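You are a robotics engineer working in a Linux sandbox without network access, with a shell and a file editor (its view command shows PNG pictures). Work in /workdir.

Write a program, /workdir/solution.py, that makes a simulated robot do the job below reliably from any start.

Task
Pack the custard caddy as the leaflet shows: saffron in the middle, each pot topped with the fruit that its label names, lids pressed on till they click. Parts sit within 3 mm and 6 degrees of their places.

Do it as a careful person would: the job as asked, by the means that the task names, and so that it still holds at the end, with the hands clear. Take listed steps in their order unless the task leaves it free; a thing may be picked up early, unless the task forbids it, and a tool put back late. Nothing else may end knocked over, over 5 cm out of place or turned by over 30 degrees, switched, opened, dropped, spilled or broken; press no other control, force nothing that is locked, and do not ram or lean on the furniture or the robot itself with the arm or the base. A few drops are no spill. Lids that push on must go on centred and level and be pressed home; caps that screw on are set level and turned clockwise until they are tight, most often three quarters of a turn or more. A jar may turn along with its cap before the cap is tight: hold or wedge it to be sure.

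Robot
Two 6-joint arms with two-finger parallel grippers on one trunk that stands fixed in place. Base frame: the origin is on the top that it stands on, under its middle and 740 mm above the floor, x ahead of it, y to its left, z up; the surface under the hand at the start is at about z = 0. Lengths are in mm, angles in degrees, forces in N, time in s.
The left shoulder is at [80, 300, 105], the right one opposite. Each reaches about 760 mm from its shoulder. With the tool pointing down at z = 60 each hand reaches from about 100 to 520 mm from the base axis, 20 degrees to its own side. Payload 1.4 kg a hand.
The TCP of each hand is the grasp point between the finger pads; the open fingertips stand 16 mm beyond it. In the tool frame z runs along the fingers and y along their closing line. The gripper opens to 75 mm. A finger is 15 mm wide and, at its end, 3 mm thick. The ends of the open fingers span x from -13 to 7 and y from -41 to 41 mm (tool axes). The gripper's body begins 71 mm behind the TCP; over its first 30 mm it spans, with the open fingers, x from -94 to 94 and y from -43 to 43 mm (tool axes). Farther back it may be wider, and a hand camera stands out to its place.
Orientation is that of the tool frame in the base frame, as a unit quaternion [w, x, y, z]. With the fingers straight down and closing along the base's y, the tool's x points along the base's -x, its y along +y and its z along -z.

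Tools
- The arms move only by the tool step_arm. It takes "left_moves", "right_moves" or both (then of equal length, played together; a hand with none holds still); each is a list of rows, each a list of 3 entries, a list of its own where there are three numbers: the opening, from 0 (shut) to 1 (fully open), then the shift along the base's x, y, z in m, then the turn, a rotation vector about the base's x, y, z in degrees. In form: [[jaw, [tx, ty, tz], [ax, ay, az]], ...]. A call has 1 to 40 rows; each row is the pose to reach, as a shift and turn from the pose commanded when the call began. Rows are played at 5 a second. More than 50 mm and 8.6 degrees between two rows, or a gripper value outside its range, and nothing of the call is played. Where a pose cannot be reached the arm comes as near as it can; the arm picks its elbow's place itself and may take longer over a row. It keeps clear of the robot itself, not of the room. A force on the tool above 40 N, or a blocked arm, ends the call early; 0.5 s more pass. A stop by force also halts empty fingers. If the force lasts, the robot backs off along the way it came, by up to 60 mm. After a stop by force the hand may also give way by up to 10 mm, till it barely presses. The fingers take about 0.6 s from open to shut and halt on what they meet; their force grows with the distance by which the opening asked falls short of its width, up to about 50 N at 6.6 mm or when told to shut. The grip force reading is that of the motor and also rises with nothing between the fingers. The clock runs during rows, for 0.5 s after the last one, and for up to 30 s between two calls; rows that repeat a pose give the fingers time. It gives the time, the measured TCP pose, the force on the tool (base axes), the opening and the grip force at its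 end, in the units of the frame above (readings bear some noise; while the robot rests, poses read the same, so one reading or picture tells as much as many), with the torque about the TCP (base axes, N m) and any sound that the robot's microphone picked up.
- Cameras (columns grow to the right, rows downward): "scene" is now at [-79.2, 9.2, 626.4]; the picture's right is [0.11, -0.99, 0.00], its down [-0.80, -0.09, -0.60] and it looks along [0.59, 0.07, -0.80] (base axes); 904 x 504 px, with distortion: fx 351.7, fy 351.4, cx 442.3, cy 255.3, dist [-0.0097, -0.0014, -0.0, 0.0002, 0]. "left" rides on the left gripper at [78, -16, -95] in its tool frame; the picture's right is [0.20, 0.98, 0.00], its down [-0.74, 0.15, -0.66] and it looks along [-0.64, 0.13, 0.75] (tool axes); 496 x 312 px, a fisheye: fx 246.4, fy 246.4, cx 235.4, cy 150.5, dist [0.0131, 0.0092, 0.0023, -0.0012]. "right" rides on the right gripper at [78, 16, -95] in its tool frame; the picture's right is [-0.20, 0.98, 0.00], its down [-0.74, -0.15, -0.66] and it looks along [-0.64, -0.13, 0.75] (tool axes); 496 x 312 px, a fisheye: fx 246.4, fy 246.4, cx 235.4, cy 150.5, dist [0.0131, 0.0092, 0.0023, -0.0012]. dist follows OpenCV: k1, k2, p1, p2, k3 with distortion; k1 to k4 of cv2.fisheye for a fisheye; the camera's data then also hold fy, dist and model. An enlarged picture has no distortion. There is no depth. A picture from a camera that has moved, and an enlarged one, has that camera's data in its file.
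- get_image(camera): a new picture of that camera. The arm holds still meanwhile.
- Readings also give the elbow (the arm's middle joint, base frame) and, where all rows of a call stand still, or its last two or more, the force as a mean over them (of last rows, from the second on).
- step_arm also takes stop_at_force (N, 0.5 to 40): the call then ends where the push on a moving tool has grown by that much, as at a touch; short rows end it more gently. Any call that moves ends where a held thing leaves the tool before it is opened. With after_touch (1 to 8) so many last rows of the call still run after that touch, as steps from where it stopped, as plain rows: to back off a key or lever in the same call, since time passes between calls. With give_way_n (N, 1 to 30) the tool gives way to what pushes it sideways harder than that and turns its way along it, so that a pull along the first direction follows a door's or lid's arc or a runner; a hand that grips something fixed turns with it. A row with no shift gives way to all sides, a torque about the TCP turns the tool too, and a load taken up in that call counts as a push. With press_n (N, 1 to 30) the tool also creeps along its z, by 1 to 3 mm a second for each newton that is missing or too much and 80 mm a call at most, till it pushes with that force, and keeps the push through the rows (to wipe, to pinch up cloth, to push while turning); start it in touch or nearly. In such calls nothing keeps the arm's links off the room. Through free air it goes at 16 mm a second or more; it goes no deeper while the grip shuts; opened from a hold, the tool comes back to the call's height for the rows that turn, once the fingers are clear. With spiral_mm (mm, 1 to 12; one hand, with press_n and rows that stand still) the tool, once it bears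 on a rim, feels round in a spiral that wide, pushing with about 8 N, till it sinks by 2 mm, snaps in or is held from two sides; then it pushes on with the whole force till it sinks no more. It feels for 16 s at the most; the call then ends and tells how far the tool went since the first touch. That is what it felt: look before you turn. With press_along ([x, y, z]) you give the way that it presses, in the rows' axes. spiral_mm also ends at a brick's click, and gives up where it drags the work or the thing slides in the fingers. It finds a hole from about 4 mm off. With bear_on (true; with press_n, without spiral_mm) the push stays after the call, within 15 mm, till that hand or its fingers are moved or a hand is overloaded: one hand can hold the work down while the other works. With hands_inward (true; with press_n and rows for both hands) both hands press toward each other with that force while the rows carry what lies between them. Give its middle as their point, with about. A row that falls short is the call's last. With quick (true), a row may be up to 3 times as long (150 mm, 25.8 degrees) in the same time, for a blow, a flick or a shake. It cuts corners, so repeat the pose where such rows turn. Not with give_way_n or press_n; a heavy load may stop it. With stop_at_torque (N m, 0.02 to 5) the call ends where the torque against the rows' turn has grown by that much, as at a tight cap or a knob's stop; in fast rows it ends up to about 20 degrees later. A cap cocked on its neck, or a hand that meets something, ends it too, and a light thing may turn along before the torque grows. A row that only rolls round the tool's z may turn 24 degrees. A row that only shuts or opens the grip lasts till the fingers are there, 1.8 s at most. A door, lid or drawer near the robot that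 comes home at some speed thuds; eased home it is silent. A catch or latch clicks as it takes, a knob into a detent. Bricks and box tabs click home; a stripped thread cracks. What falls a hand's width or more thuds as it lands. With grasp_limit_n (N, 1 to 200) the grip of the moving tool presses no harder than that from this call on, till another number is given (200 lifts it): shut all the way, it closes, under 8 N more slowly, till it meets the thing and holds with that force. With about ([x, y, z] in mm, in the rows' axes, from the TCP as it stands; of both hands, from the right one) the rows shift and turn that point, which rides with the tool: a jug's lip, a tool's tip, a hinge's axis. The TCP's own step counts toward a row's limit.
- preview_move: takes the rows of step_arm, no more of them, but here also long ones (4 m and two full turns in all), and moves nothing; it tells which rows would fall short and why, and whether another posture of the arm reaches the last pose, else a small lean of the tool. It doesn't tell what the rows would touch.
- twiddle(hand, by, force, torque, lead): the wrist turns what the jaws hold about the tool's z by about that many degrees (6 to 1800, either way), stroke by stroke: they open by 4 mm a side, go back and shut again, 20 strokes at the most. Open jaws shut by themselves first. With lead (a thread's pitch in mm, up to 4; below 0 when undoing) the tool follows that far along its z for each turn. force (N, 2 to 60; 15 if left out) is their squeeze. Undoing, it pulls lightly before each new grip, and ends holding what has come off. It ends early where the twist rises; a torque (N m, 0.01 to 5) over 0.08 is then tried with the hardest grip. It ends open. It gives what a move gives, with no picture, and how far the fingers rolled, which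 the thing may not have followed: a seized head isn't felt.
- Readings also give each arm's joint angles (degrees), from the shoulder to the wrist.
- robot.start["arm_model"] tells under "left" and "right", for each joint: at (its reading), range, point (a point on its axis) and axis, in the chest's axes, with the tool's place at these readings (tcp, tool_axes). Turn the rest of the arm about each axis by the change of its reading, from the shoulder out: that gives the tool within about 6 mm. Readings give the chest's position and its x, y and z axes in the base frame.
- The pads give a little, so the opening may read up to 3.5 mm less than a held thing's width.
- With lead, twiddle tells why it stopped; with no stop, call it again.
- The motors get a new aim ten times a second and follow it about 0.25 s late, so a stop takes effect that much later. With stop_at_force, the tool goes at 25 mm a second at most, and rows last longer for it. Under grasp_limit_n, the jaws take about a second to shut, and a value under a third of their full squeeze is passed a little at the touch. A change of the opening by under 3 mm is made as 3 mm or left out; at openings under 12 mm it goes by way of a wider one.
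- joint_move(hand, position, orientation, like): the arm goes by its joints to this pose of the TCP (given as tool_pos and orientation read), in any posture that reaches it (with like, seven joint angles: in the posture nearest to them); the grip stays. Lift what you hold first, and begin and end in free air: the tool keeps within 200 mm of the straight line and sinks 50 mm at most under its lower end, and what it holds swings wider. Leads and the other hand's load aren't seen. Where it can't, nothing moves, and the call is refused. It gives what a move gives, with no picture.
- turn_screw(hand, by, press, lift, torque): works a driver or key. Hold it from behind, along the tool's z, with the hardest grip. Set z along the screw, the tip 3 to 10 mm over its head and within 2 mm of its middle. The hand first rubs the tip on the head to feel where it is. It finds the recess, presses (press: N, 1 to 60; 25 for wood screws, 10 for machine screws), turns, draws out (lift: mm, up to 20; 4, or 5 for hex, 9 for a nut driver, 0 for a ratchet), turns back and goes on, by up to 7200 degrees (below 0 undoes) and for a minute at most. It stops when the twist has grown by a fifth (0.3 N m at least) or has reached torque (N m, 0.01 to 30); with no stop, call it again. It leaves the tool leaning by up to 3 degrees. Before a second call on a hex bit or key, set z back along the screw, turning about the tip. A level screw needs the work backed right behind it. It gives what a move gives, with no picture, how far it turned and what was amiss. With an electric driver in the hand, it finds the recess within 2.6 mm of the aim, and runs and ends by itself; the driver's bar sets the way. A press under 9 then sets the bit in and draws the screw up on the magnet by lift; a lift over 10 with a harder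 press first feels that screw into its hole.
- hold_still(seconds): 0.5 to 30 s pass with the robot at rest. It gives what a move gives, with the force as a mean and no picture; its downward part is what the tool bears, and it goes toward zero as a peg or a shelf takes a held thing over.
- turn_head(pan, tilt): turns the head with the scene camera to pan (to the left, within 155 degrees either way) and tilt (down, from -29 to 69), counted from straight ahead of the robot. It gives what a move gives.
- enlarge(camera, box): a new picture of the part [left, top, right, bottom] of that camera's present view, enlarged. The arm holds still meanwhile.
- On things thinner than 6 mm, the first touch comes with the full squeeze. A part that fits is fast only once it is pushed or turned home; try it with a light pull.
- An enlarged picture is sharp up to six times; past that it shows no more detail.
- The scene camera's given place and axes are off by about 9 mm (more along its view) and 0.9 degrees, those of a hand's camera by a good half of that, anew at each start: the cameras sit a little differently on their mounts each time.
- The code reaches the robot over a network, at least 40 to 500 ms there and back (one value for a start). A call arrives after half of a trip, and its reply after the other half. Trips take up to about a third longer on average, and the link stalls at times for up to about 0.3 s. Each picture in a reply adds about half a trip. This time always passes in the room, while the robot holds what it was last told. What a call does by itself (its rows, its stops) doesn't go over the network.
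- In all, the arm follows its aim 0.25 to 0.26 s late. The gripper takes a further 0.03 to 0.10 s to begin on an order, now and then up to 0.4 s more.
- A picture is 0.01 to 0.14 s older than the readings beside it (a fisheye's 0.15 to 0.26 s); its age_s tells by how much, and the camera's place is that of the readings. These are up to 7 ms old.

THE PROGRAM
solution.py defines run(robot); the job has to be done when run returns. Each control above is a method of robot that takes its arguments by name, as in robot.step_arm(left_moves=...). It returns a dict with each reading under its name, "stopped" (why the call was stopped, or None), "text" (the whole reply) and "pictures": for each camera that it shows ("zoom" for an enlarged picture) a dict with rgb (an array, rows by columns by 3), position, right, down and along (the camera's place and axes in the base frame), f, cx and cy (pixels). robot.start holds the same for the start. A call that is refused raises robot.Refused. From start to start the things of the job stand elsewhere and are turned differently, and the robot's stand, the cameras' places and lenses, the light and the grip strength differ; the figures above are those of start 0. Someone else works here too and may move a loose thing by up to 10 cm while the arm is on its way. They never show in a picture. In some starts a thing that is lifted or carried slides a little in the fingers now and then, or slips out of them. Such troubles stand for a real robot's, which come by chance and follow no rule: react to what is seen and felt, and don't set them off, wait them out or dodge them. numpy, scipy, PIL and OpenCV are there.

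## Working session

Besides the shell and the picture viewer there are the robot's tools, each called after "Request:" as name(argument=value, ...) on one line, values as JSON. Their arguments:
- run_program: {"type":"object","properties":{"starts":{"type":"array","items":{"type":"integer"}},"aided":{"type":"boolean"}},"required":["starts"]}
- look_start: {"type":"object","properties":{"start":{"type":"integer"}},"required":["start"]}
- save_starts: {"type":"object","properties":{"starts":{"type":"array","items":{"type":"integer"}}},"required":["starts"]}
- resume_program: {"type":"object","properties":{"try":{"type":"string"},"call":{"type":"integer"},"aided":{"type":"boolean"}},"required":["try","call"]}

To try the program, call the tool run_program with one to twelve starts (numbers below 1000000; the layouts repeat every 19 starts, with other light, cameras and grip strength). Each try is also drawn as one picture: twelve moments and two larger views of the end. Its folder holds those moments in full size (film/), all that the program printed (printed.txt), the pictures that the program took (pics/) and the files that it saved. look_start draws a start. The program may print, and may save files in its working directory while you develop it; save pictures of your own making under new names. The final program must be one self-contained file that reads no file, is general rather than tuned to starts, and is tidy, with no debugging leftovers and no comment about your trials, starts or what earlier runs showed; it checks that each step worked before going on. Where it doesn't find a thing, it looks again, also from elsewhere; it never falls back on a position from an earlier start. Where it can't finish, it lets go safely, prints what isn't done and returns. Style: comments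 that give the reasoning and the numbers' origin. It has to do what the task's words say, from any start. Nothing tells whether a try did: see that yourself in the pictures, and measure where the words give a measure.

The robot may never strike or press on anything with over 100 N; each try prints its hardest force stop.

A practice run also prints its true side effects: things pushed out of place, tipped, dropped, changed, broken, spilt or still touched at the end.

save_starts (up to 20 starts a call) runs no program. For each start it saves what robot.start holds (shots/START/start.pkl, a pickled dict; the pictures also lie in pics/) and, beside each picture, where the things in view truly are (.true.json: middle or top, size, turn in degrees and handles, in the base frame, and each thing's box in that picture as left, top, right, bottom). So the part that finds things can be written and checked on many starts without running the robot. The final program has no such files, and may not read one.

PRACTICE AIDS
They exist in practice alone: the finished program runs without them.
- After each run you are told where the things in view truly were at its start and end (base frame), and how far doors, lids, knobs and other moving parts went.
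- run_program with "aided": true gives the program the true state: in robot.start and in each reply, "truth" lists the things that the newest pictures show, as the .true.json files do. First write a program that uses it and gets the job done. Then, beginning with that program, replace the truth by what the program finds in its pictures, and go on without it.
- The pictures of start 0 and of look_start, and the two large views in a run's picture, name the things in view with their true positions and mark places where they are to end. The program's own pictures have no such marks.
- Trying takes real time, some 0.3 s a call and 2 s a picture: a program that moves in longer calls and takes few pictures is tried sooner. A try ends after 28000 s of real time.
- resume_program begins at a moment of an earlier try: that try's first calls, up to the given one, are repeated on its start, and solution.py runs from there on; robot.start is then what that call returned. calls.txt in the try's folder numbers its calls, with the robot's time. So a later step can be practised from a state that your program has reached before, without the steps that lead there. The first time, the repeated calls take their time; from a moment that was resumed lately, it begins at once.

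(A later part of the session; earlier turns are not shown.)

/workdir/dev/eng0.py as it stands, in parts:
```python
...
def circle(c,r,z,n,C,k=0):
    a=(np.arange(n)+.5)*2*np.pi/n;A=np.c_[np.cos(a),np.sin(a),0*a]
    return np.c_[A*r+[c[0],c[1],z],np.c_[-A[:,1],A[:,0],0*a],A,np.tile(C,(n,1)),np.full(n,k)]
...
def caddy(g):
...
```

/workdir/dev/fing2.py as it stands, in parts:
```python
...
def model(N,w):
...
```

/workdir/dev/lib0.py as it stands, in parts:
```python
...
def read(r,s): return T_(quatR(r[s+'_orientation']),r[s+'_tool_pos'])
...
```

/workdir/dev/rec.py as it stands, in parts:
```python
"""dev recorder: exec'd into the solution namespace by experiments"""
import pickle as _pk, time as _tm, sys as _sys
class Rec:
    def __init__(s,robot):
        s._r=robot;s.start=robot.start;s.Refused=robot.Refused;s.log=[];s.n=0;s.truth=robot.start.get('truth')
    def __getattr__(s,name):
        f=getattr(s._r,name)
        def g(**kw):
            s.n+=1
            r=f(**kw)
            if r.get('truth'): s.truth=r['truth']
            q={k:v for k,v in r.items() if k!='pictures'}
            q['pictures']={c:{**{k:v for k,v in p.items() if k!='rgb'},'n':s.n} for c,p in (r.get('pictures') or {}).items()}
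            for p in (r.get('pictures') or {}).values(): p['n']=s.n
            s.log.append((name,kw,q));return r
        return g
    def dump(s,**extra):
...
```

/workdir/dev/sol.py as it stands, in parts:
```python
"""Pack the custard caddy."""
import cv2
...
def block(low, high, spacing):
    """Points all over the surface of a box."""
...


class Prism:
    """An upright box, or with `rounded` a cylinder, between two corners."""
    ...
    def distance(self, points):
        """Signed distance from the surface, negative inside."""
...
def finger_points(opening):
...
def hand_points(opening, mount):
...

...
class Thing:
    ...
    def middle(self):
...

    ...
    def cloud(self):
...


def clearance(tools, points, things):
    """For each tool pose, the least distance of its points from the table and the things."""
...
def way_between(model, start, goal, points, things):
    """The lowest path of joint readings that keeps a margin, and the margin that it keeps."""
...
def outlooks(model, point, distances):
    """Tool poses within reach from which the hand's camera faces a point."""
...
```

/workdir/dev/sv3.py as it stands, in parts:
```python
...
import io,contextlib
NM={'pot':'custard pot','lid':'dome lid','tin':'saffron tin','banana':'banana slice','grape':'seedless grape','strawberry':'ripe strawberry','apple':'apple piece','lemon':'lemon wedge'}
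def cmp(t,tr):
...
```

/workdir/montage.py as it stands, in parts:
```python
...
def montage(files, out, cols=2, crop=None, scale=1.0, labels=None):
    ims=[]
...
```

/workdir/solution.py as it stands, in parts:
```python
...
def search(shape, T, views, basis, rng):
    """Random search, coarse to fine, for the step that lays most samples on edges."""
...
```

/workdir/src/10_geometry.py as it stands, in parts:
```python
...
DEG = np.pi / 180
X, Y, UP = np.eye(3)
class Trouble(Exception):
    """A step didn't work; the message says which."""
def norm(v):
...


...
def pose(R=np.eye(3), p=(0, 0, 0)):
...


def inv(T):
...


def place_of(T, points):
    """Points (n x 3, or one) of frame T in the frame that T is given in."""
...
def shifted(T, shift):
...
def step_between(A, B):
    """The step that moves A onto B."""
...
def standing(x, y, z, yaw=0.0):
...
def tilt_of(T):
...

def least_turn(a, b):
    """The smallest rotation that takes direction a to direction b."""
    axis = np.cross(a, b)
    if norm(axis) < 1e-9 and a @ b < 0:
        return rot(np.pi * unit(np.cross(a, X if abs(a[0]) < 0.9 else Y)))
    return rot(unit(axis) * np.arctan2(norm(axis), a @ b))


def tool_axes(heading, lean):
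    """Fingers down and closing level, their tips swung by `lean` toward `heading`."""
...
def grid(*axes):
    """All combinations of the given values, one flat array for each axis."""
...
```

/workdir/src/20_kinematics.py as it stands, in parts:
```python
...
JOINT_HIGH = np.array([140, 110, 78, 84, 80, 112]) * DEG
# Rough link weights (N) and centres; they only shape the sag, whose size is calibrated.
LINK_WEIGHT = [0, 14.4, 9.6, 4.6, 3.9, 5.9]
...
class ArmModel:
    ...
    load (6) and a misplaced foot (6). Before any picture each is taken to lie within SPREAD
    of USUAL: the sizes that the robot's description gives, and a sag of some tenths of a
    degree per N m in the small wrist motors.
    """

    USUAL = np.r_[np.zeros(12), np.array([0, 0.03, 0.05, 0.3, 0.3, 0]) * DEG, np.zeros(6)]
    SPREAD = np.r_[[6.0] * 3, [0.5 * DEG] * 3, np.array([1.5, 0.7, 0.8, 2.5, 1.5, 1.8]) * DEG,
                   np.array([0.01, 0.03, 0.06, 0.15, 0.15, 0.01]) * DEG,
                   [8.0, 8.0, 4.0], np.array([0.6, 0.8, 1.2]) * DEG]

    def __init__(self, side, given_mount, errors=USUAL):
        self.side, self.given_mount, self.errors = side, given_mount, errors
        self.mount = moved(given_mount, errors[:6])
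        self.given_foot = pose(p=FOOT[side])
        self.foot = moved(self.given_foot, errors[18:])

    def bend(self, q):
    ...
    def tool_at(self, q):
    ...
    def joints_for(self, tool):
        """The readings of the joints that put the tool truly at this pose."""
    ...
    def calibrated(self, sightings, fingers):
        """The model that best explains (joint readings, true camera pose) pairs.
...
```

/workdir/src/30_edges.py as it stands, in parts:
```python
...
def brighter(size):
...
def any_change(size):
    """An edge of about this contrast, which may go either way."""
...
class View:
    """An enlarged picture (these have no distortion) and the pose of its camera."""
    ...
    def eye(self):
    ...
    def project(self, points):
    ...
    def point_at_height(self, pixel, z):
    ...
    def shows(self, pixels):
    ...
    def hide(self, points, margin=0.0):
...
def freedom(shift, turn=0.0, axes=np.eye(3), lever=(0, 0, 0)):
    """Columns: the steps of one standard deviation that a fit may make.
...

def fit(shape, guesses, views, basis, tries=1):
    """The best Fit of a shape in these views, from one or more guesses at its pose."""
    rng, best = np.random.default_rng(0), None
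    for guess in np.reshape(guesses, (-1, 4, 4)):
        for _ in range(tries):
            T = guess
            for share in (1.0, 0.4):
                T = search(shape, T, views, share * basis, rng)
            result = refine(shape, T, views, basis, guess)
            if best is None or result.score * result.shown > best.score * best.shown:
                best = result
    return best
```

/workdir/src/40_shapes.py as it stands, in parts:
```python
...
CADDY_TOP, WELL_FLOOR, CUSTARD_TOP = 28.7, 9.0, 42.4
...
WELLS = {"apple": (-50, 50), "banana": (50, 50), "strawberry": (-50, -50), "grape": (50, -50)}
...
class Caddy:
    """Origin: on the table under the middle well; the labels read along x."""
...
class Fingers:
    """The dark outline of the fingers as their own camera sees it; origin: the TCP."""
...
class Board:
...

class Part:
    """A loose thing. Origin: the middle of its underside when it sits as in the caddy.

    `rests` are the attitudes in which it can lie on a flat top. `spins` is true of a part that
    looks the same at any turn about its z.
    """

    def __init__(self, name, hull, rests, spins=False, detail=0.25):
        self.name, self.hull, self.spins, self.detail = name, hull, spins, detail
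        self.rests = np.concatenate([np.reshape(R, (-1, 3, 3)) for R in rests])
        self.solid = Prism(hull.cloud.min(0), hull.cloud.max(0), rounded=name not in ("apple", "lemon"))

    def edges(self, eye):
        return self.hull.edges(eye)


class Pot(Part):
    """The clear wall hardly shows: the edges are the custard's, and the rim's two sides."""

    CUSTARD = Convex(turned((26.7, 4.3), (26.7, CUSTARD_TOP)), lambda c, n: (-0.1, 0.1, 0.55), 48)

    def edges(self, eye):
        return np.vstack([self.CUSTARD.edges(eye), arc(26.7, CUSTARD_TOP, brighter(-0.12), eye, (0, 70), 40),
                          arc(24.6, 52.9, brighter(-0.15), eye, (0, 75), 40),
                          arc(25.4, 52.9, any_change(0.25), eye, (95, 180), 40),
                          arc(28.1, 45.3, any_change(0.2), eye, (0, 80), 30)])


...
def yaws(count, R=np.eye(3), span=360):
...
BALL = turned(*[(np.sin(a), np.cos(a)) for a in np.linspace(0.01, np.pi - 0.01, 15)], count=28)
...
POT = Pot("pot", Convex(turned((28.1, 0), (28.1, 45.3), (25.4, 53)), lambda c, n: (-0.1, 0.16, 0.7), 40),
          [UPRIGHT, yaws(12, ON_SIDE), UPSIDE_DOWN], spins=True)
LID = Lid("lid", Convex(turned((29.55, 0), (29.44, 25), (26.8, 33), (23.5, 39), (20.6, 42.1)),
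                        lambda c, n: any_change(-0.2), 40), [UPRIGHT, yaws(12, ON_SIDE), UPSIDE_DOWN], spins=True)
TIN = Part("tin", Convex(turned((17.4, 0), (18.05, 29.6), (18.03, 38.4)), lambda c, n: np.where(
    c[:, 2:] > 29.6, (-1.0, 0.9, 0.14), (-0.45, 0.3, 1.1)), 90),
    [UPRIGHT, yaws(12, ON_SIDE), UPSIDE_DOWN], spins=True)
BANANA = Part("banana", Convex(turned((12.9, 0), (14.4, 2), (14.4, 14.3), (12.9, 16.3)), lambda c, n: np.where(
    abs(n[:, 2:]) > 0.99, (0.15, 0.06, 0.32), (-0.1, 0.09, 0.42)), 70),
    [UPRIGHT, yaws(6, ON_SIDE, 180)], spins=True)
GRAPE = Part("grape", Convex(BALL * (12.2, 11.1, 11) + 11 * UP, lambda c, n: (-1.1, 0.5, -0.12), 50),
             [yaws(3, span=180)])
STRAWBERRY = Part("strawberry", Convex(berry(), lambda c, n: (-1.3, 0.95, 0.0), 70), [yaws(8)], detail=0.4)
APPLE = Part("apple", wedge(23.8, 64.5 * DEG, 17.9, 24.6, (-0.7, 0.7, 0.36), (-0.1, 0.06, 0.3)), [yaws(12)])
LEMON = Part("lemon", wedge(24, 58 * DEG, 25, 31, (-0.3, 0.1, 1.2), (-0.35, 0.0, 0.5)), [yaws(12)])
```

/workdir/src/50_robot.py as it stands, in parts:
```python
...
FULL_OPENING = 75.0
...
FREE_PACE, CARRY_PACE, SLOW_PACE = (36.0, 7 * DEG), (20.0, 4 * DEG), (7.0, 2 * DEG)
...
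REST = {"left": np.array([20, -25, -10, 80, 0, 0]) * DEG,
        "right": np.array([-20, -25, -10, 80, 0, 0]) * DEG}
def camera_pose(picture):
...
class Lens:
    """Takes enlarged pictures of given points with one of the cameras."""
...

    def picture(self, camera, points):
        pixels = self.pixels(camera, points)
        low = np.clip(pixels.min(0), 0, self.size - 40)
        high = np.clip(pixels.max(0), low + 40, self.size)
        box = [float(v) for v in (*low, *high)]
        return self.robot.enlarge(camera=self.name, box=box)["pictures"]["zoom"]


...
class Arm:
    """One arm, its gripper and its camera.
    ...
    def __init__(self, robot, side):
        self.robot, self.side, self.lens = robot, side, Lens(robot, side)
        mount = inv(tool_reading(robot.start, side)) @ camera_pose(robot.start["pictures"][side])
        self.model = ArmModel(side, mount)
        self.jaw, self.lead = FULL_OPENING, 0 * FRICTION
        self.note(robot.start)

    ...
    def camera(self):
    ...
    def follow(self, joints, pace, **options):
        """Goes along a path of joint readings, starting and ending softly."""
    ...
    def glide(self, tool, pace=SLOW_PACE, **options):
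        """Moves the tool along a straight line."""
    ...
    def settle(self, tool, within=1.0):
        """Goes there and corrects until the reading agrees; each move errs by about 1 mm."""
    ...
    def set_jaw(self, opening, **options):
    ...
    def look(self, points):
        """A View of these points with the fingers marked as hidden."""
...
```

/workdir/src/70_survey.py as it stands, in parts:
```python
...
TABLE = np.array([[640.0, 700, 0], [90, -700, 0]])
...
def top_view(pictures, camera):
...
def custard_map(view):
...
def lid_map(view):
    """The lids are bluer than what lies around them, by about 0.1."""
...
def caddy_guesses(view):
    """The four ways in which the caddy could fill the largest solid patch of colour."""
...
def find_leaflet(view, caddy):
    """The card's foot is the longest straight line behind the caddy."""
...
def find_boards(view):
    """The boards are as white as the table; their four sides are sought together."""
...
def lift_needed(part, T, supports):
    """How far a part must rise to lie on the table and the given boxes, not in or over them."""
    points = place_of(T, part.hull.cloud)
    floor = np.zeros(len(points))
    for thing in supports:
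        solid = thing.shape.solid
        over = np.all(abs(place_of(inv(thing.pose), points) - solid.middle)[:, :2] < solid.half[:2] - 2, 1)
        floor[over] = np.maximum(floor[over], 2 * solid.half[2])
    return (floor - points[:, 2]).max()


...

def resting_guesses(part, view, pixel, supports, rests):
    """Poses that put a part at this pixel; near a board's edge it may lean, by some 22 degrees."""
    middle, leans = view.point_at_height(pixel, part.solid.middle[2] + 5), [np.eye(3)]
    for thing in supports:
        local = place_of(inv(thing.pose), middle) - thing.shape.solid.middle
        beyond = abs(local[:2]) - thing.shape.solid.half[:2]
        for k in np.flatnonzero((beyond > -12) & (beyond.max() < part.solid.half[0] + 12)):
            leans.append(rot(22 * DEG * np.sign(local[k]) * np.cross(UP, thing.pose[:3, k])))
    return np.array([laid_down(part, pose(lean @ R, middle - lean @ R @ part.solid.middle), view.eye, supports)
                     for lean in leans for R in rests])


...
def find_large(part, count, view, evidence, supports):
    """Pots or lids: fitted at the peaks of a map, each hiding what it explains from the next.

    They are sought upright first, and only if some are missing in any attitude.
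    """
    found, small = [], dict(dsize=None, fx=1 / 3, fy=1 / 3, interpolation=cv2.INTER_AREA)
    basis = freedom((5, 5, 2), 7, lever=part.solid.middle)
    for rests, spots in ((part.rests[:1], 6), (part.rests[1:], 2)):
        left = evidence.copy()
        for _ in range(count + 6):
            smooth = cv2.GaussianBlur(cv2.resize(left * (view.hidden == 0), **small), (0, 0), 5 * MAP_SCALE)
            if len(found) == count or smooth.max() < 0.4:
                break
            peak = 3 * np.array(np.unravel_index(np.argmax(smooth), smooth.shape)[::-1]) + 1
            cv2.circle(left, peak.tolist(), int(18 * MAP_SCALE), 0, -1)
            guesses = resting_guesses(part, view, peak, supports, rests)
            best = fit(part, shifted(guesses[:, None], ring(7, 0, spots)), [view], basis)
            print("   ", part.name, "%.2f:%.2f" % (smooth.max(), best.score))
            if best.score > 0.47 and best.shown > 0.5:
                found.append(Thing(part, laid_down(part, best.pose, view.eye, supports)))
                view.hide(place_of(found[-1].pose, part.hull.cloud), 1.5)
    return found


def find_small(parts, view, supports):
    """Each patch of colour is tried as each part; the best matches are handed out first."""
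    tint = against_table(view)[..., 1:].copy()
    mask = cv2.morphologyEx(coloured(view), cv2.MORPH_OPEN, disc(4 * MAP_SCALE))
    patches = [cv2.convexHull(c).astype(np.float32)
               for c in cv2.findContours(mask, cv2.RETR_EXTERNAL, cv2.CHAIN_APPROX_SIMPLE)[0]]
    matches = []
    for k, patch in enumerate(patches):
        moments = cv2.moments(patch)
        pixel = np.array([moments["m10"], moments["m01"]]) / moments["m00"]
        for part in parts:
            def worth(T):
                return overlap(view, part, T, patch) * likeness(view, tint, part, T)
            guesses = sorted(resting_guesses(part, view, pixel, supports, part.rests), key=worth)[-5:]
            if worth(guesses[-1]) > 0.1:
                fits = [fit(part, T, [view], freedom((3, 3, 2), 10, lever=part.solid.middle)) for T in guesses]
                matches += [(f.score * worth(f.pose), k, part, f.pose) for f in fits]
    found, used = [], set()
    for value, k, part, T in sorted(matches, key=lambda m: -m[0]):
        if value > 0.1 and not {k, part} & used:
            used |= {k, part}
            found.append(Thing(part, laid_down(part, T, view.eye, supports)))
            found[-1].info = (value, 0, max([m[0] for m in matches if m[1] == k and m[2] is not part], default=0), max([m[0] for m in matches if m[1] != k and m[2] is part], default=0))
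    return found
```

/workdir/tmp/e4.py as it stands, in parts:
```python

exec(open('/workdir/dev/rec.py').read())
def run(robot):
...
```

```bash
cd /workdir
python3 - <<'E'
s=open('src/40_shapes.py').read()
a=s.index("class Part:");b=s.index("class Pot(")
s=s[:a]+'''class Post:
    """The robot's own middle column, which carries the head."""

    name, solid = "post", Prism((-120, -50, 0), (40, 50, 700))


class Part:
    """A loose thing. Origin: the middle of its underside when it sits as in the caddy.

    `rests` are the attitudes in which it can lie on a flat top. A part that `spins` looks the
    same at any turn about its z. One that `rolls` is too round to show a tilt; it is taken as it lies.
    """

    def __init__(self, name, hull, rests, spins=False, rolls=False, detail=0.25):
        self.name, self.hull, self.spins, self.rolls, self.detail = name, hull, spins, rolls, detail
        self.rests = np.concatenate([np.reshape(R, (-1, 3, 3)) for R in rests])
        self.solid = Prism(hull.cloud.min(0), hull.cloud.max(0), rounded=spins or rolls)

    def edges(self, eye):
        return self.hull.edges(eye)

    def leeway(self, T, shift, turn):
        """The freedom for fitting it near this pose, without the turns that don't show."""
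        turns = turn * np.array([not self.rolls, not self.rolls, not self.spins])
        lever = T[:3, :3] @ self.solid.middle
        return np.hstack([freedom(shift), freedom(0, turns, T[:3, :3], lever)])


'''+s[b:]
s=s.replace("[yaws(3, span=180)])","[yaws(4, span=180)], rolls=True)").replace("[yaws(8)], detail=0.4)","[yaws(12)], rolls=True, detail=0.4)")
open('src/40_shapes.py','w').write(s)
s=open('src/30_edges.py').read()
s=s.replace('''def fit(shape, guesses, views, basis, tries=1):
    """The best Fit of a shape in these views, from one or more guesses at its pose."""
    rng, best = np.random.default_rng(0), None
    for guess in np.reshape(guesses, (-1, 4, 4)):
        for _ in range(tries):
''','''def fit(shape, guesses, views, leeway, tries=1):
    """The best Fit of a shape in these views, from one or more guesses at its pose.

    `leeway` is a freedom, or a function that gives the freedom for a guess.
    """
    rng, best = np.random.default_rng(0), None
    for guess in np.reshape(guesses, (-1, 4, 4)):
        basis = leeway(guess) if callable(leeway) else leeway
        for _ in range(tries):
''')
open('src/30_edges.py','w').write(s)
s=open('src/70_survey.py').read()
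s=s.replace("    basis = freedom((5, 5, 2), 7, lever=part.solid.middle)\n","").replace("[view], basis)\n            print(\"   \", part.name, \"%.2f:%.2f\" % (smooth.max(), best.score))","[view],\n                       lambda T: part.leeway(T, (5, 5, 2), 7))")
s=s.replace("freedom((3, 3, 2), 10, lever=part.solid.middle))","part.leeway(T, (3, 3, 2), 10))")
s=s.replace("    for thing in supports:\n        local","    for thing in [] if part.rolls else supports:\n        local")
s=s.replace("def resting_guesses(part, view, pixel, supports, rests):","def resting_guesses(part, view, point, supports, rests):").replace("Poses that put a part at this pixel;","Poses that put a part on the line of sight to a point;").replace(" near a board's edge it may lean, by some 22 degrees."," at a board's edge it may lean.")
s=s.replace("view.point_at_height(pixel, part.solid.middle[2] + 5), [np.eye(3)]","view.point_at_height(view.project(point), part.solid.middle[2] + 5), [np.eye(3)]")
s=s.replace("resting_guesses(part, view, peak, supports","resting_guesses(part, view, view.point_at_height(peak, 0), supports")
s=s.replace('''pixel = np.array([moments["m10"], moments["m01"]]) / moments["m00"]''','''point = view.point_at_height(np.array([moments["m10"], moments["m01"]]) / moments["m00"], 0)''').replace("resting_guesses(part, view, pixel,","resting_guesses(part, view, point,")
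import re
s=re.sub(r"            found\[-1\]\.info = .*\n","",s)
s+='''

class Head:
    """The scene camera. The head is turned once and stays so, and so its calibration holds.

    The caddy stands flat on the table and shows its pose to a fraction of a millimetre. The
    frame used from then on is the one in which it first stood where this camera saw it.
    """

    def __init__(self, robot):
        robot.turn_head(pan=0, tilt=56)
        self.lens = Lens(robot, "scene")
        self.camera = camera_pose(robot.get_image(camera="scene")["pictures"]["scene"])
        self.calibrated = False

    def tiles(self):
        """Eight enlargements that cover the table at about 2 pixels a millimetre."""
        pixels = self.lens.pixels(self.camera, block(TABLE[1] + 60 * Y, TABLE[0] - 60 * Y + 40 * UP, 2000))
        low, high = np.maximum(pixels.min(0), 0), np.minimum(pixels.max(0), self.lens.size)
        step = (high - low) / (4, 2)
        return [self.lens.enlarge(low + step * k - 2, low + step * k + step + 2)
                for k in np.stack(grid(range(4), range(2)), 1)]

    def find_caddy(self, tiles, shape):
        view = top_view(tiles, self.camera)
        found = fit(shape, caddy_guesses(view), [view], freedom((6, 6, 4), (0.5, 0.5, 3)), tries=2)
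        if found.score < 0.4:
            raise Trouble("the caddy isn't in view")
        close = View(self.lens.picture(self.camera, place_of(found.pose, 1.1 * shape.solid.cloud)), self.camera)
        seen = fit(shape, found.pose, [close], freedom(3, 0.7)).pose
        x, y, _ = close.point_at_height(close.project(seen[:3, 3]), 0)
        T = standing(x, y, 0, yaw_of(seen))
        if not self.calibrated:
            self.camera, self.calibrated = T @ inv(seen) @ self.camera, True
        return T
'''
open('src/70_survey.py','w').write(s)
s=open('src/50_robot.py').read()
s=s.replace('''    def picture(self, camera, points):
        pixels = self.pixels(camera, points)
        low = np.clip(pixels.min(0), 0, self.size - 40)
        high = np.clip(pixels.max(0), low + 40, self.size)
        box = [float(v) for v in (*low, *high)]
        return self.robot.enlarge(camera=self.name, box=box)["pictures"]["zoom"]
''','''    def enlarge(self, low, high):
        low = np.clip(low, 0, self.size - 40)
        box = [float(v) for v in (*low, *np.clip(high, low + 40, self.size))]
        return self.robot.enlarge(camera=self.name, box=box)["pictures"]["zoom"]

    def picture(self, camera, points):
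        pixels = self.pixels(camera, points)
        return self.enlarge(pixels.min(0), pixels.max(0))
''')
open('src/50_robot.py','w').write(s)
s=open('src/10_geometry.py').read()
s=s.replace('''def least_turn''','''def yaw_of(T):
    return np.arctan2(T[..., 1, 0], T[..., 0, 0])


def least_turn''')
open('src/10_geometry.py','w').write(s)
s=open('src/20_kinematics.py').read()
s=s.replace("[8.0, 8.0, 4.0]","[12.0, 12.0, 4.0]")
open('src/20_kinematics.py','w').write(s)
E
cat > src/80_plan.py <<'E'


# ---------------------------------------------------------------------------
# Choosing a hand, a grip and where to set a part down.
# ---------------------------------------------------------------------------

class Hold:
    """How a part is held.

    The point `height` up its axis lies `depth` beyond the TCP, which keeps the fingertips 4 mm
    or more above its underside. The fingers close on `width` with `force`, and open by `play`
    in all to let go. `headings` (degrees) are those at which the part can be gripped.
    """

    def __init__(self, height, depth, width, force, play, headings=np.arange(0, 360, 15)):
        self.width, self.force, self.play = width, force, play
        self.opening = min(width + 20, FULL_OPENING)
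        heading, lean = grid(np.array(headings) * DEG, np.arange(-90, 91, 7.5) * DEG)
        axes = tool_axes(heading, lean)
        self.grips = pose(axes, height * UP - depth * axes[:, :, 2])


# Fruit dents from 7 N on. The apple is taken by its two flat ends.
HOLDS = {TIN: Hold(29, 9, 36, 20, 12), POT: Hold(37, 4, 56, 20, 12), LID: Hold(16, 6, 59, 15, 12),
         BANANA: Hold(9.5, 11, 29, 3.5, 5), GRAPE: Hold(11, 10, 23, 3.5, 7),
         STRAWBERRY: Hold(14.5, 10, 31, 3.5, 5), APPLE: Hold(10.5, 12, 36, 3.5, 5, (90, 270))}
LOOK_FAR, LOOK_NEAR, LIFT = 95.0, 48.0, 45.0
RELAY_COST = 9.0


def backed(tool, distance):
    return tool @ pose(p=-distance * UP)


def effort(model, tools, opening, things, taking):
    """A cost for each tool pose, infinite where the hand can't work.

    It grows with the lean of the hand, near the joints' limits and near other things. The hand
    leaves straight up; when `taking` it comes in along its fingers.
    """
    shape, tools = tools.shape[:-2], tools.reshape(-1, 4, 4)
    cost = np.full(len(tools), np.inf)
    lean = np.pi - tilt_of(tools)
    k = np.flatnonzero((lean < 53 * DEG) & (abs(tools[:, 2, 1]) < 0.6))
    if len(k):
        way = [tools[k], shifted(tools[k], 20 * UP), shifted(tools[k], LIFT * UP)]
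        way = np.array(way + [backed(tools[k], d) for d in (20, LOOK_NEAR, LOOK_FAR) if taking])
        slack = model.slack(way).min(0)
        k, way, slack = k[slack > 0], way[:, slack > 0], slack[slack > 0]
    if len(k):
        room = clearance(way, hand_points(opening, model.mount), things).min(0)
        cost[k] = np.where(room > 1.5, (lean[k] / (24 * DEG)) ** 2 + 3 * np.exp(-slack / (7 * DEG))
                           + 8 * np.exp(-room / 3.5), np.inf)
    return cost.reshape(shape)


def with_spin(T, count=24):
    return T @ pose(yaws(count))


class Move:
    """One carry: `grip` is the tool's pose in the part's frame, `goals` the poses it may be left in."""

    def __init__(self, cost=np.inf, arm=None, grip=None, goals=None, final=False):
        self.cost, self.arm, self.grip, self.goals, self.final = cost, arm, grip, goals, final

    def __lt__(self, other):
        return self.cost < other.cost


def leaving_costs(model, part, goals, things):
    """For each of a part's grips, the least cost of leaving it at one of the goals."""
    hold, known = HOLDS[part], {}
    tools = (goals[:, None] @ hold.grips).reshape(-1, 4, 4)
    # Turning a round part gives the same tool poses over and over; each is weighed once.
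    _, first, same = np.unique(np.round(tools.reshape(-1, 16), 3) + 0.0, axis=0, return_index=True, return_inverse=True)
    cost = effort(model, tools[first], hold.width + hold.play, things, False)
    return cost[same.ravel()].reshape(len(goals), -1).min(0)


def taking_costs(model, part, T, things):
    return effort(model, T @ HOLDS[part].grips, HOLDS[part].opening, things, True)


def free_spots(things, near):
    """A few flat places with room for a part and a hand, the nearest first."""
    x, y = grid(np.arange(180.0, 481, 15), np.arange(-480.0, 481, 15))
    spots, room = np.stack([x, y, 0 * x], 1), np.full(len(x), np.inf)
    for thing in things:
        local = place_of(inv(thing.pose), spots + 5 * UP)
        if thing.shape is Board:
            beyond = (abs(local[:, :2]) - Board.solid.half[:2]).max(1)
            spots[beyond < 0, 2] = 2 * Board.solid.half[2]
            room = np.minimum(room, abs(beyond) + 20)
        else:
            room = np.minimum(room, thing.shape.solid.distance(local))
    chosen = []
    for k in np.argsort(norm(spots - near) + 3 * np.maximum(75 - room, 0)):
        if room[k] > 52 and len(chosen) < 6 and all(norm(spots[k] - s) > 90 for s in chosen):
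            chosen.append(spots[k])
    return chosen


def plan(arms, thing, seats, around, around_seat):
    """The best next Move that brings a thing to one of its seats, or nearer to that."""
    part, grips = thing.shape, HOLDS[thing.shape].grips
    taking = {arm: taking_costs(arm.model, part, thing.pose, around) for arm in arms}
    seating = {arm: leaving_costs(arm.model, part, seats, around_seat) for arm in arms}

    def cheapest(costs, goals, final, more=0.0):
        return min(Move(more + c.min(), arm, grips[np.argmin(c)], goals, final) for arm, c in costs.items())

    best = cheapest({arm: taking[arm] + seating[arm] for arm in arms}, seats, True)
    if best.cost < RELAY_COST + 2:
        return best
    # Set down on the way, it can be stood up, turned, gripped anew or handed to the other arm.
    for spot in free_spots(around, seats[0, :3, 3]):
        turns = with_spin(pose(p=spot))
        for goals in [turns] if part.spins else turns[::2, None]:
            rest = min((taking_costs(arm.model, part, goals[0], around) + seating[arm]).min() for arm in arms)
            if RELAY_COST + rest < best.cost:
                costs = {arm: taking[arm] + leaving_costs(arm.model, part, goals, around) for arm in arms}
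                best = min(best, cheapest(costs, goals, False, RELAY_COST + rest))
    return best
E
cat > src/90_job.py <<'E'


# ---------------------------------------------------------------------------
# The job.
# ---------------------------------------------------------------------------

FRUITS = {"apple": APPLE, "banana": BANANA, "strawberry": STRAWBERRY, "grape": GRAPE}
# The leaflet draws the apple's skin and the strawberry's tip toward the caddy's +y.
DRAWN_YAW = {APPLE: 0.0, STRAWBERRY: 90 * DEG}
NEEDED = {TIN: 1, POT: 4, LID: 4, **{fruit: 1 for fruit in FRUITS.values()}}


def seat_in_caddy(part, well):
    x, y = WELLS.get(well, (0, 0))
    z = {TIN: 0, POT: 0, LID: 45.3}.get(part, CUSTARD_TOP)
    return standing(x, y, WELL_FLOOR + z, DRAWN_YAW.get(part, 0.0))


def log(*a):
    pass


class Job:
    def __init__(self, robot):
        self.robot = robot
        self.arms = [Arm(robot, "left"), Arm(robot, "right")]
        self.caddy, self.fixed, self.loose, self.packed = None, [Thing(Post, pose())], [], {}

    # --- what is where ---

    def around(self, *without):
        things = self.fixed + self.loose + [self.caddy] + list(self.packed.values())
        return [t for t in things if t is not None and t not in without]

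    @property
    def boards(self):
        return [t for t in self.fixed if t.shape is Board]

    def caddy_shape(self):
        return Caddy([well for part, well in self.packed if part in (TIN, POT)])

    def move_caddy(self, T):
        self.caddy = Thing(Caddy, T)
        for (part, well), thing in self.packed.items():
            thing.pose = T @ seat_in_caddy(part, well)

    def survey(self):
        for arm in self.arms:
            self.park(arm)
        tiles = self.head.tiles()
        self.move_caddy(self.head.find_caddy(tiles, self.caddy_shape()))
        view = top_view(tiles, self.head.camera)
        leaflet = find_leaflet(view, self.caddy.pose)
        for thing in leaflet:
            view.hide(thing.cloud, 6)
        self.fixed = [Thing(Post, pose())] + leaflet + find_boards(view)
        for thing in [self.caddy, *self.packed.values()]:
            view.hide(thing.cloud, 2)
        missing = {part: count - sum(p is part for p, _ in self.packed) for part, count in NEEDED.items()}
        self.loose = find_large(POT, missing[POT], view, custard_map(view), self.boards)
        small = [part for part in (TIN, *FRUITS.values()) if missing[part]]
        self.loose += find_small(small + [LEMON], view, self.boards)
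        self.loose += find_large(LID, missing[LID], view, lid_map(view), self.boards)
        log("survey", self)

    def sight_caddy(self, arm, shift, turn, held=None, tries=1):
        """The caddy as this arm's camera sees it now, past what is packed and what is held."""
        T = self.caddy.pose
        view = arm.look(place_of(T, block((-110, -115, CADDY_TOP), (110, 110, CADDY_TOP + 0.1), 30)))
        for thing in [*self.packed.values(), *([held] if held else [])]:
            if thing.shape in (TIN, POT) or thing is held:
                view.hide(place_of(thing.pose, thing.shape.hull.cloud), 1.5)
        found = fit(self.caddy_shape(), T, [view], freedom(shift, turn, lever=view.eye - T[:3, 3]), tries)
        log("caddy", view, self.caddy_shape(), found, T)
        return found

    def calibrate(self, arm):
        """Finds the camera's place from the fingers, and the arm's errors from views of the caddy."""
        view = arm.look(place_of(arm.tool, finger_points(arm.opening)[:60]))
        view.camera, view.hidden = np.eye(4), 0 * view.hidden
        guess = inv(arm.model.mount)
        fingers = fit(Fingers(arm.opening), guess, [view], freedom(6, 0.5, lever=-guess[:3, 3]), tries=4)
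        sightings = []
        for _ in range(12):
            tools = outlooks(arm.model, self.caddy.middle, [240, 320])
            room = clearance(tools, hand_points(arm.jaw, arm.model.mount), self.around())
            tools = tools[(room > 39) & (tools[:, 2, 3] > 130)]
            joints = arm.model.joints_for(tools)
            # Each view is as unlike the earlier ones as can be; the inner joints count for more.
            novelty = [norm((joints - q) * [2, 1.5, 1.5, 1, 1, 0.5]) for q, _ in sightings]
            self.travel(arm, tools[np.argmax(np.min(novelty, 0) if novelty else arm.model.slack(tools))])
            found = self.sight_caddy(arm, *((8, 3, None, 4) if len(sightings) < 2 else (3, 0.8, None, 2)))
            if found.score < 0.45:
                raise Trouble("the caddy isn't where it was")
            sightings.append((arm.q, self.caddy.pose @ inv(found.pose) @ arm.camera))
            arm.model = arm.model.calibrated(sightings, fingers if fingers.score > 0.5 else None)
            if len(sightings) == 8:
                break
        log("calibrated", arm, fingers, sightings)

    # --- getting about ---

    def go(self, arm, joints, held=None):
        points = hand_points(max(arm.jaw, arm.opening), arm.model.mount)
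        if held:
            points = np.vstack([points, place_of(inv(arm.tool), held.cloud)])
        path, margin = way_between(arm.model, arm.q, joints, points, self.around(held))
        log("way", margin)
        if not arm.follow(path, CARRY_PACE if held else FREE_PACE):
            raise Trouble("the %s arm was stopped on its way" % arm.side)

    def travel(self, arm, tool, held=None):
        for other in self.arms:
            if other is not arm:
                self.park(other)
        self.go(arm, arm.model.joints_for(tool), held)

    def park(self, arm):
        if abs(arm.q - REST[arm.side]).max() > 4 * DEG:
            self.go(arm, REST[arm.side])

    # --- taking a part ---

    def inspect(self, arm, thing, wide):
        """Measures a loose thing with the hand's camera."""
        part, margin = thing.shape, 22 if wide else 8
        view = arm.look(thing.middle + BALL * (norm(part.solid.half[1:]) + margin))
        guesses = thing.pose[None]
        if wide:
            rests = part.rests[:1] if part.spins and tilt_of(thing.pose) < 45 * DEG else part.rests
            guesses = np.concatenate([guesses, resting_guesses(part, view, thing.middle, self.boards, rests)])
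        found = fit(part, guesses, [view], lambda T: part.leeway(T, *((4, 8) if wide else (1.5, 3))), tries=2)
        log("inspect", view, part, found, thing.pose)
        if found.score < 0.38:
            raise Trouble("the %s isn't where it was" % part.name)
        thing.pose = found.pose

    def plan(self, thing, well, arms):
        part = thing.shape
        seat = self.caddy.pose @ seat_in_caddy(part, well)
        # Fruit is let go inside its pot, which its seat already allows for.
        host = self.packed.get((POT, well)) if part is not LID else None
        for seats in ([seat[None]] if part in DRAWN_YAW else []) + [with_spin(seat)]:
            move = plan(arms, thing, seats, self.around(thing), self.around(thing, host))
            if move.cost < np.inf:
                break
        return move

    def take(self, thing, well, move):
        """Looks, thinks again, looks from closer, grips and lifts; gives the Move as it then stands."""
        part, hold = thing.shape, HOLDS[thing.shape]
        for _ in range(3):
            arm = move.arm
            arm.jaw = hold.opening
            self.travel(arm, backed(thing.pose @ move.grip, LOOK_FAR))
            self.inspect(arm, thing, True)
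            move = self.plan(thing, well, self.arms)
            if move.arm is None or move.cost == np.inf:
                raise Trouble("the %s can't be gripped" % part.name)
            if move.arm is arm and norm(step_between(arm.tool, thing.pose @ move.grip)[3:]) < 25 * DEG:
                break
        self.travel(arm, backed(thing.pose @ move.grip, LOOK_NEAR))
        self.inspect(arm, thing, False)
        tool = thing.pose @ move.grip
        arm.glide(tool)
        arm.settle(tool, 1.5)
        log("before grip", arm, tool, thing)
        arm.set_jaw(0, grasp_limit_n=hold.force)
        log("gripped", arm, thing)
        if not -5 < arm.opening - hold.width < 4:
            raise Trouble("the fingers missed the %s" % part.name)
        arm.held, arm.grasp = thing, inv(arm.tool) @ thing.pose
        arm.glide(shifted(arm.tool, LIFT * UP))
        self.weigh(arm)
        return move

    def weigh(self, arm):
        """Measures how the held part sits in the fingers."""
        thing, part = arm.held, arm.held.shape
        thing.pose = arm.tool @ arm.grasp
        if arm.opening < HOLDS[part].width - 7:
            raise Trouble("the %s slipped out" % part.name)
        view = arm.look(thing.middle + BALL * (norm(part.solid.half[1:]) + 5))
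        thing.pose = arm.tool @ arm.grasp
        found = fit(part, thing.pose, [view], part.leeway(thing.pose, 1.5, 4), tries=4)
        log("in hand", view, part, found, thing.pose)
        if found.score > 0.3:
            thing.pose, arm.grasp = found.pose, inv(arm.tool) @ found.pose

    # --- leaving it ---

    def best_goal(self, arm, goals, things):
        hold = HOLDS[arm.held.shape]
        cost = effort(arm.model, goals @ inv(arm.grasp), hold.width + hold.play, things, False)
        if cost.min() == np.inf:
            raise Trouble("the %s can't be set down from this grip" % arm.held.shape.name)
        return goals[np.argmin(cost)]

    def let_go(self, arm):
        hold = HOLDS[arm.held.shape]
        arm.held.pose = arm.tool @ arm.grasp
        arm.set_jaw(max(arm.opening, hold.width) + hold.play)
        arm.held = None
        arm.glide(shifted(arm.tool, LIFT * UP))

    def set_down(self, arm, goals):
        goal = self.best_goal(arm, goals, self.around(arm.held))
        self.travel(arm, shifted(goal, 25 * UP) @ inv(arm.grasp), arm.held)
        self.weigh(arm)
        arm.glide(goal @ inv(arm.grasp))
        self.let_go(arm)

    def insert(self, arm, well, goals):
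        thing, part = arm.held, arm.held.shape
        host = self.packed.get((POT, well)) if part is not LID else None
        seat = inv(self.caddy.pose) @ self.best_goal(arm, goals, self.around(thing, host))
        entry = {TIN: CADDY_TOP - WELL_FLOOR, POT: CADDY_TOP - WELL_FLOOR, LID: 8.0}.get(part, 53 - CUSTARD_TOP)
        hover = entry + (28 if part is LID else 14)
        self.travel(arm, shifted(self.caddy.pose @ seat, hover * UP) @ inv(arm.grasp), thing)
        self.weigh(arm)
        found = self.sight_caddy(arm, 2, 0.6, thing, 2)

        def tool(height):
            return shifted(found.pose @ seat, height * UP) @ inv(arm.grasp)

        ok = arm.settle(tool(entry + 3), 0.7)
        log("above", arm, tool(entry + 3), ok)
        for height in {TIN: (entry - 5, -1), POT: (entry - 5, -1), LID: (3, -1, -5, -9, -13), APPLE: (4.5,)}.get(part, (1,)):
            arm.glide(tool(height))
            log("down", arm, tool(height), height)
            if "click" in arm.reply["text"]:
                break
        self.let_go(arm)
        self.loose.remove(thing)
        self.packed[part, well] = thing
        thing.pose = self.caddy.pose @ seat_in_caddy(part, well)
        found = self.sight_caddy(arm, 2, 0.6)
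        guess = found.pose @ seat
        view = arm.look(place_of(guess, part.solid.middle) + BALL * (norm(part.solid.half[1:]) + 8))
        seen = fit(part, guess, [view], part.leeway(guess, 2, 4), tries=3)
        log("placed", view, part, seen, guess)

    def pack(self, part, well):
        for _ in range(4):
            choices = [(self.plan(t, well, self.arms), t) for t in self.loose if t.shape is part]
            move, thing = min(choices, key=lambda c: c[0].cost)
            log("plan", part, well, move, thing)
            move = self.take(thing, well, move)
            if move.final:
                return self.insert(move.arm, well, move.goals)
            self.set_down(move.arm, move.goals)

    def work(self):
        for arm in self.arms:
            self.park(arm)
        self.head = Head(self.robot)
        self.survey()
        for arm in self.arms:
            self.calibrate(arm)
        self.pack(TIN, "middle")
        for kind in (POT, None, LID):
            side = 1 if kind is POT else -1
            for well in sorted(WELLS, key=lambda w: -norm(place_of(self.caddy.pose, [*WELLS[w], 0]) - [60, 300 * side, 0])):
                self.pack(kind or FRUITS[well], well)
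        for arm in self.arms:
            self.park(arm)
E
sed -i 's/self.jaw, self.lead = FULL_OPENING, 0 \* FRICTION/self.jaw, self.lead = FULL_OPENING, 0 * FRICTION\n        self.held = self.grasp = None/' src/50_robot.py
cat > dev/trace.py <<'E'

exec(open('/workdir/dev/rec.py').read())
import traceback as _tb
np.set_printoptions(suppress=True,linewidth=200,precision=1)
_L=[];_F=open('trace.txt','w');_S={}
_NM={'pot':'custard pot','lid':'dome lid','tin':'saffron tin','banana':'banana slice','grape':'seedless grape','strawberry':'ripe strawberry','apple':'apple piece','lemon':'lemon wedge'}
def _st(A,B):
    s=step_between(A,B);return '%s %s'%(s[:3].round(1),(s[3:]/DEG).round(1))
def _snap(tag,v,shape,T):
    im=np.clip(v.rgb[...,::-1]*min(2.5,130/max(v.rgb.mean(),1)),0,255).astype(np.uint8).copy()
    rows=shape.edges(place_of(inv(T),v.eye));P=v.project(place_of(T,rows[:,:3]))
    for p,o in zip(P,v.shows(P)):
        if abs(p).max()<5000: cv2.circle(im,(int(p[0]*8),int(p[1]*8)),10,(0,255,0) if o else (255,0,0),-1,cv2.LINE_AA,3)
    cv2.imwrite('dbg_%04d_%s.jpg'%(_S['R'].n,tag),im)
def log(tag,*a):
    R=_S['R'];t=''
    if tag in('caddy','inspect','in hand','placed'):
        v,shape,f,T=a;m=pose(p=shape.solid.middle)
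        t='%s sc %.2f sh %.2f d %s tilt %.0f'%(shape.name,f.score,f.shown,_st(T@m,f.pose@m),tilt_of(f.pose)/DEG);_snap(tag.replace(' ','')+'_'+shape.name,v,shape,f.pose)
        _L.append((tag,R.n,shape.name,dict(camera=v.camera,f=v.f,centre=v.centre,hidden=np.packbits(v.hidden),guess=T,pose=f.pose,score=f.score)))
        if tag=='placed' and R.truth:
            c=[x for x in R.truth if x['name']=='custard caddy'];k=[x for x in R.truth if x['name']==_NM[shape.name]]
            if k:
                x=min(k,key=lambda x:norm(np.array(x['centre'])-(f.pose@m)[:3,3]));t+=' TRUE %s yaw %s tilt %s z %s'%(x['centre'],x['yaw'],x['tilt'],x['foot_top_z'])
                if c: t+=' local %s'%place_of(inv(standing(*c[0]['centre'][:2],0,c[0]['yaw']*DEG)@pose(p=(0,2.5,0))),x['centre'])
    elif tag=='survey': t=' '.join('%s%s'%(x.shape.name[:3],x.middle.round().astype(int).tolist()) for x in [a[0].caddy]+a[0].loose).replace(', ',',')
    elif tag=='calibrated': t='%s fingers %.2f resid %s'%(a[0].side,a[1].score,np.array([norm(step_between(c,a[0].model.tool_at(q)@a[0].model.mount)[:3]) for q,c in a[2]]).round(1))
    elif tag=='way':
        if a[0]>8: return
        t='%.1f'%a[0]
    elif tag=='plan': t='%s %s cost %.1f %s final %s lean %.0f at %s'%(a[0].name,a[1],a[2].cost,a[2].arm.side,a[2].final,180-tilt_of(a[2].grip)/DEG,a[3].middle.round())
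    elif tag in('before grip','above','down'):
        r=a[0].reply;t='%s F %s w %.1f %s %s'%(_st(a[1],a[0].tool),r[a[0].side+'_force'],a[0].opening,a[2] if tag!='before grip' else '',r['stopped'] or '')
        t+=' '+' '.join(l for l in r['text'].splitlines() if 'sound' in l.lower() or 'click' in l.lower() or 'hear' in l.lower())
    elif tag=='gripped': t='w %.1f f %.1f'%(a[0].opening,a[0].reply[a[0].side+'_finger_force'])
    else: t=' '.join(str(x) for x in a)
    print(R.n,tag,t,file=_F,flush=True)
def run(robot):
    R=_S['R']=Rec(robot);t0=_tm.time();c0=_tm.process_time();job=Job(R)
    try: job.work()
    except Exception: print(_tb.format_exc()[-700:]);print(_tb.format_exc(),file=_F)
    finally:
        R.dump(L=_L,models={a.side:(a.model.given_mount,a.model.errors) for a in job.arms});print('calls',R.n,'real %.0f cpu %.0f'%(_tm.time()-t0,_tm.process_time()-c0));_F.flush()
E
./build.sh dev/trace.py && echo ok
```

```text
ok
```

Request:
run_program(starts=[0], aided=true)

```text
start 0: the program ran to its end; ended at 156 s after 81 calls; force stops 0; side effects: fc saffron is still touched; picture: runs/014_start0/film.png
truly, at the start (base frame, mm): custard caddy middle [363.0, 12.0, 15.0], turned -98.0 degrees; saffron tin middle [507.0, 365.0, 24.0], turned 95.0 degrees; custard pot middle [252.0, 399.0, 37.0], turned -126.0 degrees; custard pot middle [318.0, 271.0, 37.0], turned 90.0 degrees; custard pot middle [428.0, 454.0, 27.0], turned 8.0 degrees; custard pot middle [418.0, 271.0, 37.0], turned 90.0 degrees; ripe strawberry middle [203.0, -130.0, 14.0], turned 112.0 degrees; seedless grape middle [500.0, -259.0, 11.0], turned -29.0 degrees; apple piece middle [344.0, -179.0, 21.0], turned 54.0 degrees; banana slice middle [239.0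, 218.0, 14.0], turned 165.0 degrees; dome lid middle [345.0, -267.0, 32.0], turned -3.0 degrees; dome lid middle [298.0, -455.0, 22.0], turned 41.0 degrees; dome lid middle [418.0, -261.0, 32.0], turned 89.0 degrees; dome lid middle [420.0, -441.0, 22.0], turned 89.0 degrees; pot board middle [368.0, 275.0, 5.0], turned -90.0 degrees; lid board middle [368.0, -264.0, 5.0], turned -91.0 degrees
truly, at the end (base frame, mm): custard caddy middle [363.0, 12.0, 15.0], turned -98.0 degrees; saffron tin middle [194.0, 101.0, 66.0], turned -25.0 degrees; custard pot middle [252.0, 399.0, 37.0], turned -126.0 degrees; custard pot middle [318.0, 271.0, 37.0], turned 90.0 degrees; custard pot middle [428.0, 454.0, 27.0], turned 8.0 degrees; custard pot middle [418.0, 271.0, 37.0], turned 90.0 degrees; ripe strawberry middle [203.0, -130.0, 14.0], turned 112.0 degrees; seedless grape middle [500.0, -259.0, 11.0], turned -29.0 degrees; apple piece middle [344.0, -179.0, 21.0], turned 54.0 degrees; banana slice middle [239.0, 218.0, 14.0], turned 165.0 degrees; dome lid middle [345.0, -267.0, 32.0], turned -3.0 degrees; dome lid middle [298.0, -455.0, 22.0], turned 41.0 degrees; dome lid middle [418.0, -261.0, 32.0], turned 89.0 degrees; dome lid middle [420.0, -441.0, 22.0], turned 89.0 degrees; lemon wedge middle [368.0, 183.0, 20.0], turned 175.0 degrees; pot board middle [368.0, 275.0, 5.0], turned -90.0 degrees
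58, in run
    try: job.work()
         ~~~~~~~~^^
  File "solution.py", line 1612, in work
    self.pack(TIN, "middle")
    ~~~~~~~~~^^^^^^^^^^^^^^^
  File "solution.py", line 1602, in pack
    return self.insert(move.arm, well, move.goals)
           ~~~~~~~~~~~^^^^^^^^^^^^^^^^^^^^^^^^^^^^
  File "solution.py", line 1568, in insert
    seat = inv(self.caddy.pose) @ self.best_goal(arm, goals, self.around(thing, host))
                                  ~~~~~~~~~~~~~~^^^^^^^^^^^^^^^^^^^^^^^^^^^^^^^^^^^^^^
  File "solution.py", line 1548, in best_goal
    raise Trouble("the %s can't be set down from this grip" % arm.held.shape.name)
<run_path>.Trouble: the tin can't be set down from this grip

calls 81 real 134 cpu 20
```

```bash
cd /workdir/runs/014_start0 && head -60 trace.txt | cut -c1-220; wc -l ../../solution.py; cd /workdir; cat > dev/mont.py <<'E'
import sys,glob;sys.path.insert(0,'/workdir');import cv2,numpy as np
from montage import montage
d=sorted(glob.glob(f'/workdir/runs/{int(sys.argv[1]):03d}_start{sys.argv[2]}'))[0];lo,hi=int(sys.argv[3]),int(sys.argv[4]);pat=sys.argv[5] if len(sys.argv)>5 else '';sz=int(sys.argv[6]) if len(sys.argv)>6 else 300
import re
fs=[f for f in sorted(glob.glob(d+'/dbg_*.jpg')) if lo<=int(f.split('dbg_')[1][:4])<=hi and re.search(pat,f.split('dbg_')[1])]
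ims=[cv2.putText(cv2.resize(cv2.imread(f),(sz,sz),interpolation=cv2.INTER_AREA),f.split('dbg_')[1][:-4],(3,14),0,.5,(255,255,0),1) for f in fs]
montage(ims,'/workdir/tmp/m0.png',min(len(ims),1800//sz));print(len(ims))
E
python3 dev/mont.py 14 0 58 90
```

```text
13 survey cad[377,15,14] pot[434,274,37] pot[446,456,27] pot[270,403,36] pot[335,274,37] ban[255,222,14] app[356,-176,22] str[217,-126,14] tin[524,367,24] gra[514,-257,11] lem[384,185,21] lid[431,-438,21] lid[309,-451,21
16 caddy caddy sc 0.87 sh 0.85 d [-23.4  -9.    7.5] [-1.4 -0.4 -0.7] tilt 1
19 caddy caddy sc 0.86 sh 0.83 d [ 0.2 -6.4 -1. ] [-1.2  0.2 -0.1] tilt 1
21 caddy caddy sc 0.85 sh 0.86 d [-0.9  1.2 -0.3] [-0.3 -0.   0.3] tilt 0
24 caddy caddy sc 0.87 sh 0.86 d [ 0.  -0.2  1.2] [ 0.1  0.2 -0.2] tilt 0
26 caddy caddy sc 0.80 sh 0.87 d [ 1.9 -0.1  0.5] [-0.1 -0.2  0.3] tilt 0
28 caddy caddy sc 0.83 sh 0.88 d [-1.2 -0.2 -1.5] [-0.1  0.1  0. ] tilt 0
30 caddy caddy sc 0.86 sh 0.91 d [0.5 0.4 0.3] [ 0.  -0.  -0.1] tilt 0
32 caddy caddy sc 0.88 sh 0.83 d [ 1.3  0.6 -0.4] [-0.1 -0.   0.3] tilt 0
32 calibrated left fingers 0.89 resid [0.8 0.6 0.5 0.7 0.5 1.  0.7 0.5]
36 caddy caddy sc 0.81 sh 0.89 d [ -7.5  -4.  -16.7] [-2.7  1.2  0.2] tilt 3
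39 caddy caddy sc 0.89 sh 0.79 d [-0.6  0.6  2. ] [-0.2 -0.1  0.7] tilt 0
41 caddy caddy sc 0.92 sh 0.85 d [ 2.5 -1.3 -0.2] [ 0.1  0.  -0.5] tilt 0
43 caddy caddy sc 0.84 sh 0.88 d [-0.2 -0.4 -0.2] [-0.2  0.1 -0. ] tilt 0
46 caddy caddy sc 0.93 sh 0.82 d [-0.7  0.  -0.1] [ 0.1  0.  -0. ] tilt 0
48 caddy caddy sc 0.91 sh 0.84 d [ 1.1 -1.4 -0.2] [-0.2 -0.  -0.2] tilt 0
51 caddy caddy sc 0.88 sh 0.80 d [-0.1  0.2  0.1] [ 0.  -0.1  0.1] tilt 0
53 caddy caddy sc 0.91 sh 0.88 d [ 0.9 -0.8 -0.1] [ 0.1  0.  -0.3] tilt 0
53 calibrated right fingers 0.93 resid [0.7 0.4 0.3 0.4 0.7 0.5 0.1 0.6]
53 plan tin middle cost 18.8 left final False lean 38 at [524. 367.  24.]
56 inspect tin sc 0.68 sh 1.00 d [ 0.3  0.4 -0.1] [ 0.1 -0.1 -0.7] tilt 19
58 inspect tin sc 0.71 sh 1.00 d [-0.8 -0.8 -1.5] [-0.1  0.3  0. ] tilt 20
64 before grip [-0.  -0.5 -0.6] [-0.1  0.  -0. ] F [-0.8, -0.3, -0.2] w 56.0   
65 gripped w 35.0 f 19.2
67 in hand tin sc 0.67 sh 0.71 d [0.5 0.  2.4] [-0.1  0.1  0. ] tilt 20
70 in hand tin sc 0.70 sh 0.70 d [0.3 0.6 0.4] [-0.7  0.3  0. ] tilt 1
73 plan tin middle cost 6.6 left final True lean 0 at [207. 105.  20.]
75 inspect tin sc 0.51 sh 1.00 d [  4.5  -0.5 -11.8] [3.3 9.7 0.1] tilt 11
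77 inspect tin sc 0.49 sh 1.00 d [-2.1  2.8  3.5] [-3.2 -1.8  0.4] tilt 8
78 before grip [-1.1 -0.6  0.4] [-0.3 -0.2  0.1] F [2.4, -2.3, 0.6] w 56.0   
79 gripped w 34.5 f 19.5
81 in hand tin sc 0.52 sh 0.68 d [2.  0.2 3. ] [-2.2  5.3  0.2] tilt 14
Traceback (most recent call last):
  File "solution.py", line 1658, in run
    try: job.work()
         ~~~~~~~~^^
  File "solution.py", line 1612, in work
    self.pack(TIN, "middle")
    ~~~~~~~~~^^^^^^^^^^^^^^^
  File "solution.py", line 1602, in pack
    return self.insert(move.arm, well, move.goals)
           ~~~~~~~~~~~^^^^^^^^^^^^^^^^^^^^^^^^^^^^
  File "solution.py", line 1568, in insert
    seat = inv(self.caddy.pose) @ self.best_goal(arm, goals, self.around(thing, host))
                                  ~~~~~~~~~~~~~~^^^^^^^^^^^^^^^^^^^^^^^^^^^^^^^^^^^^^^
  File "solution.py", line 1548, in best_goal
    raise Trouble("the %s can't be set down from this grip" % arm.held.shape.name)
<run_path>.Trouble: the tin can't be set down from this grip

1661 ../../solution.py
6
```

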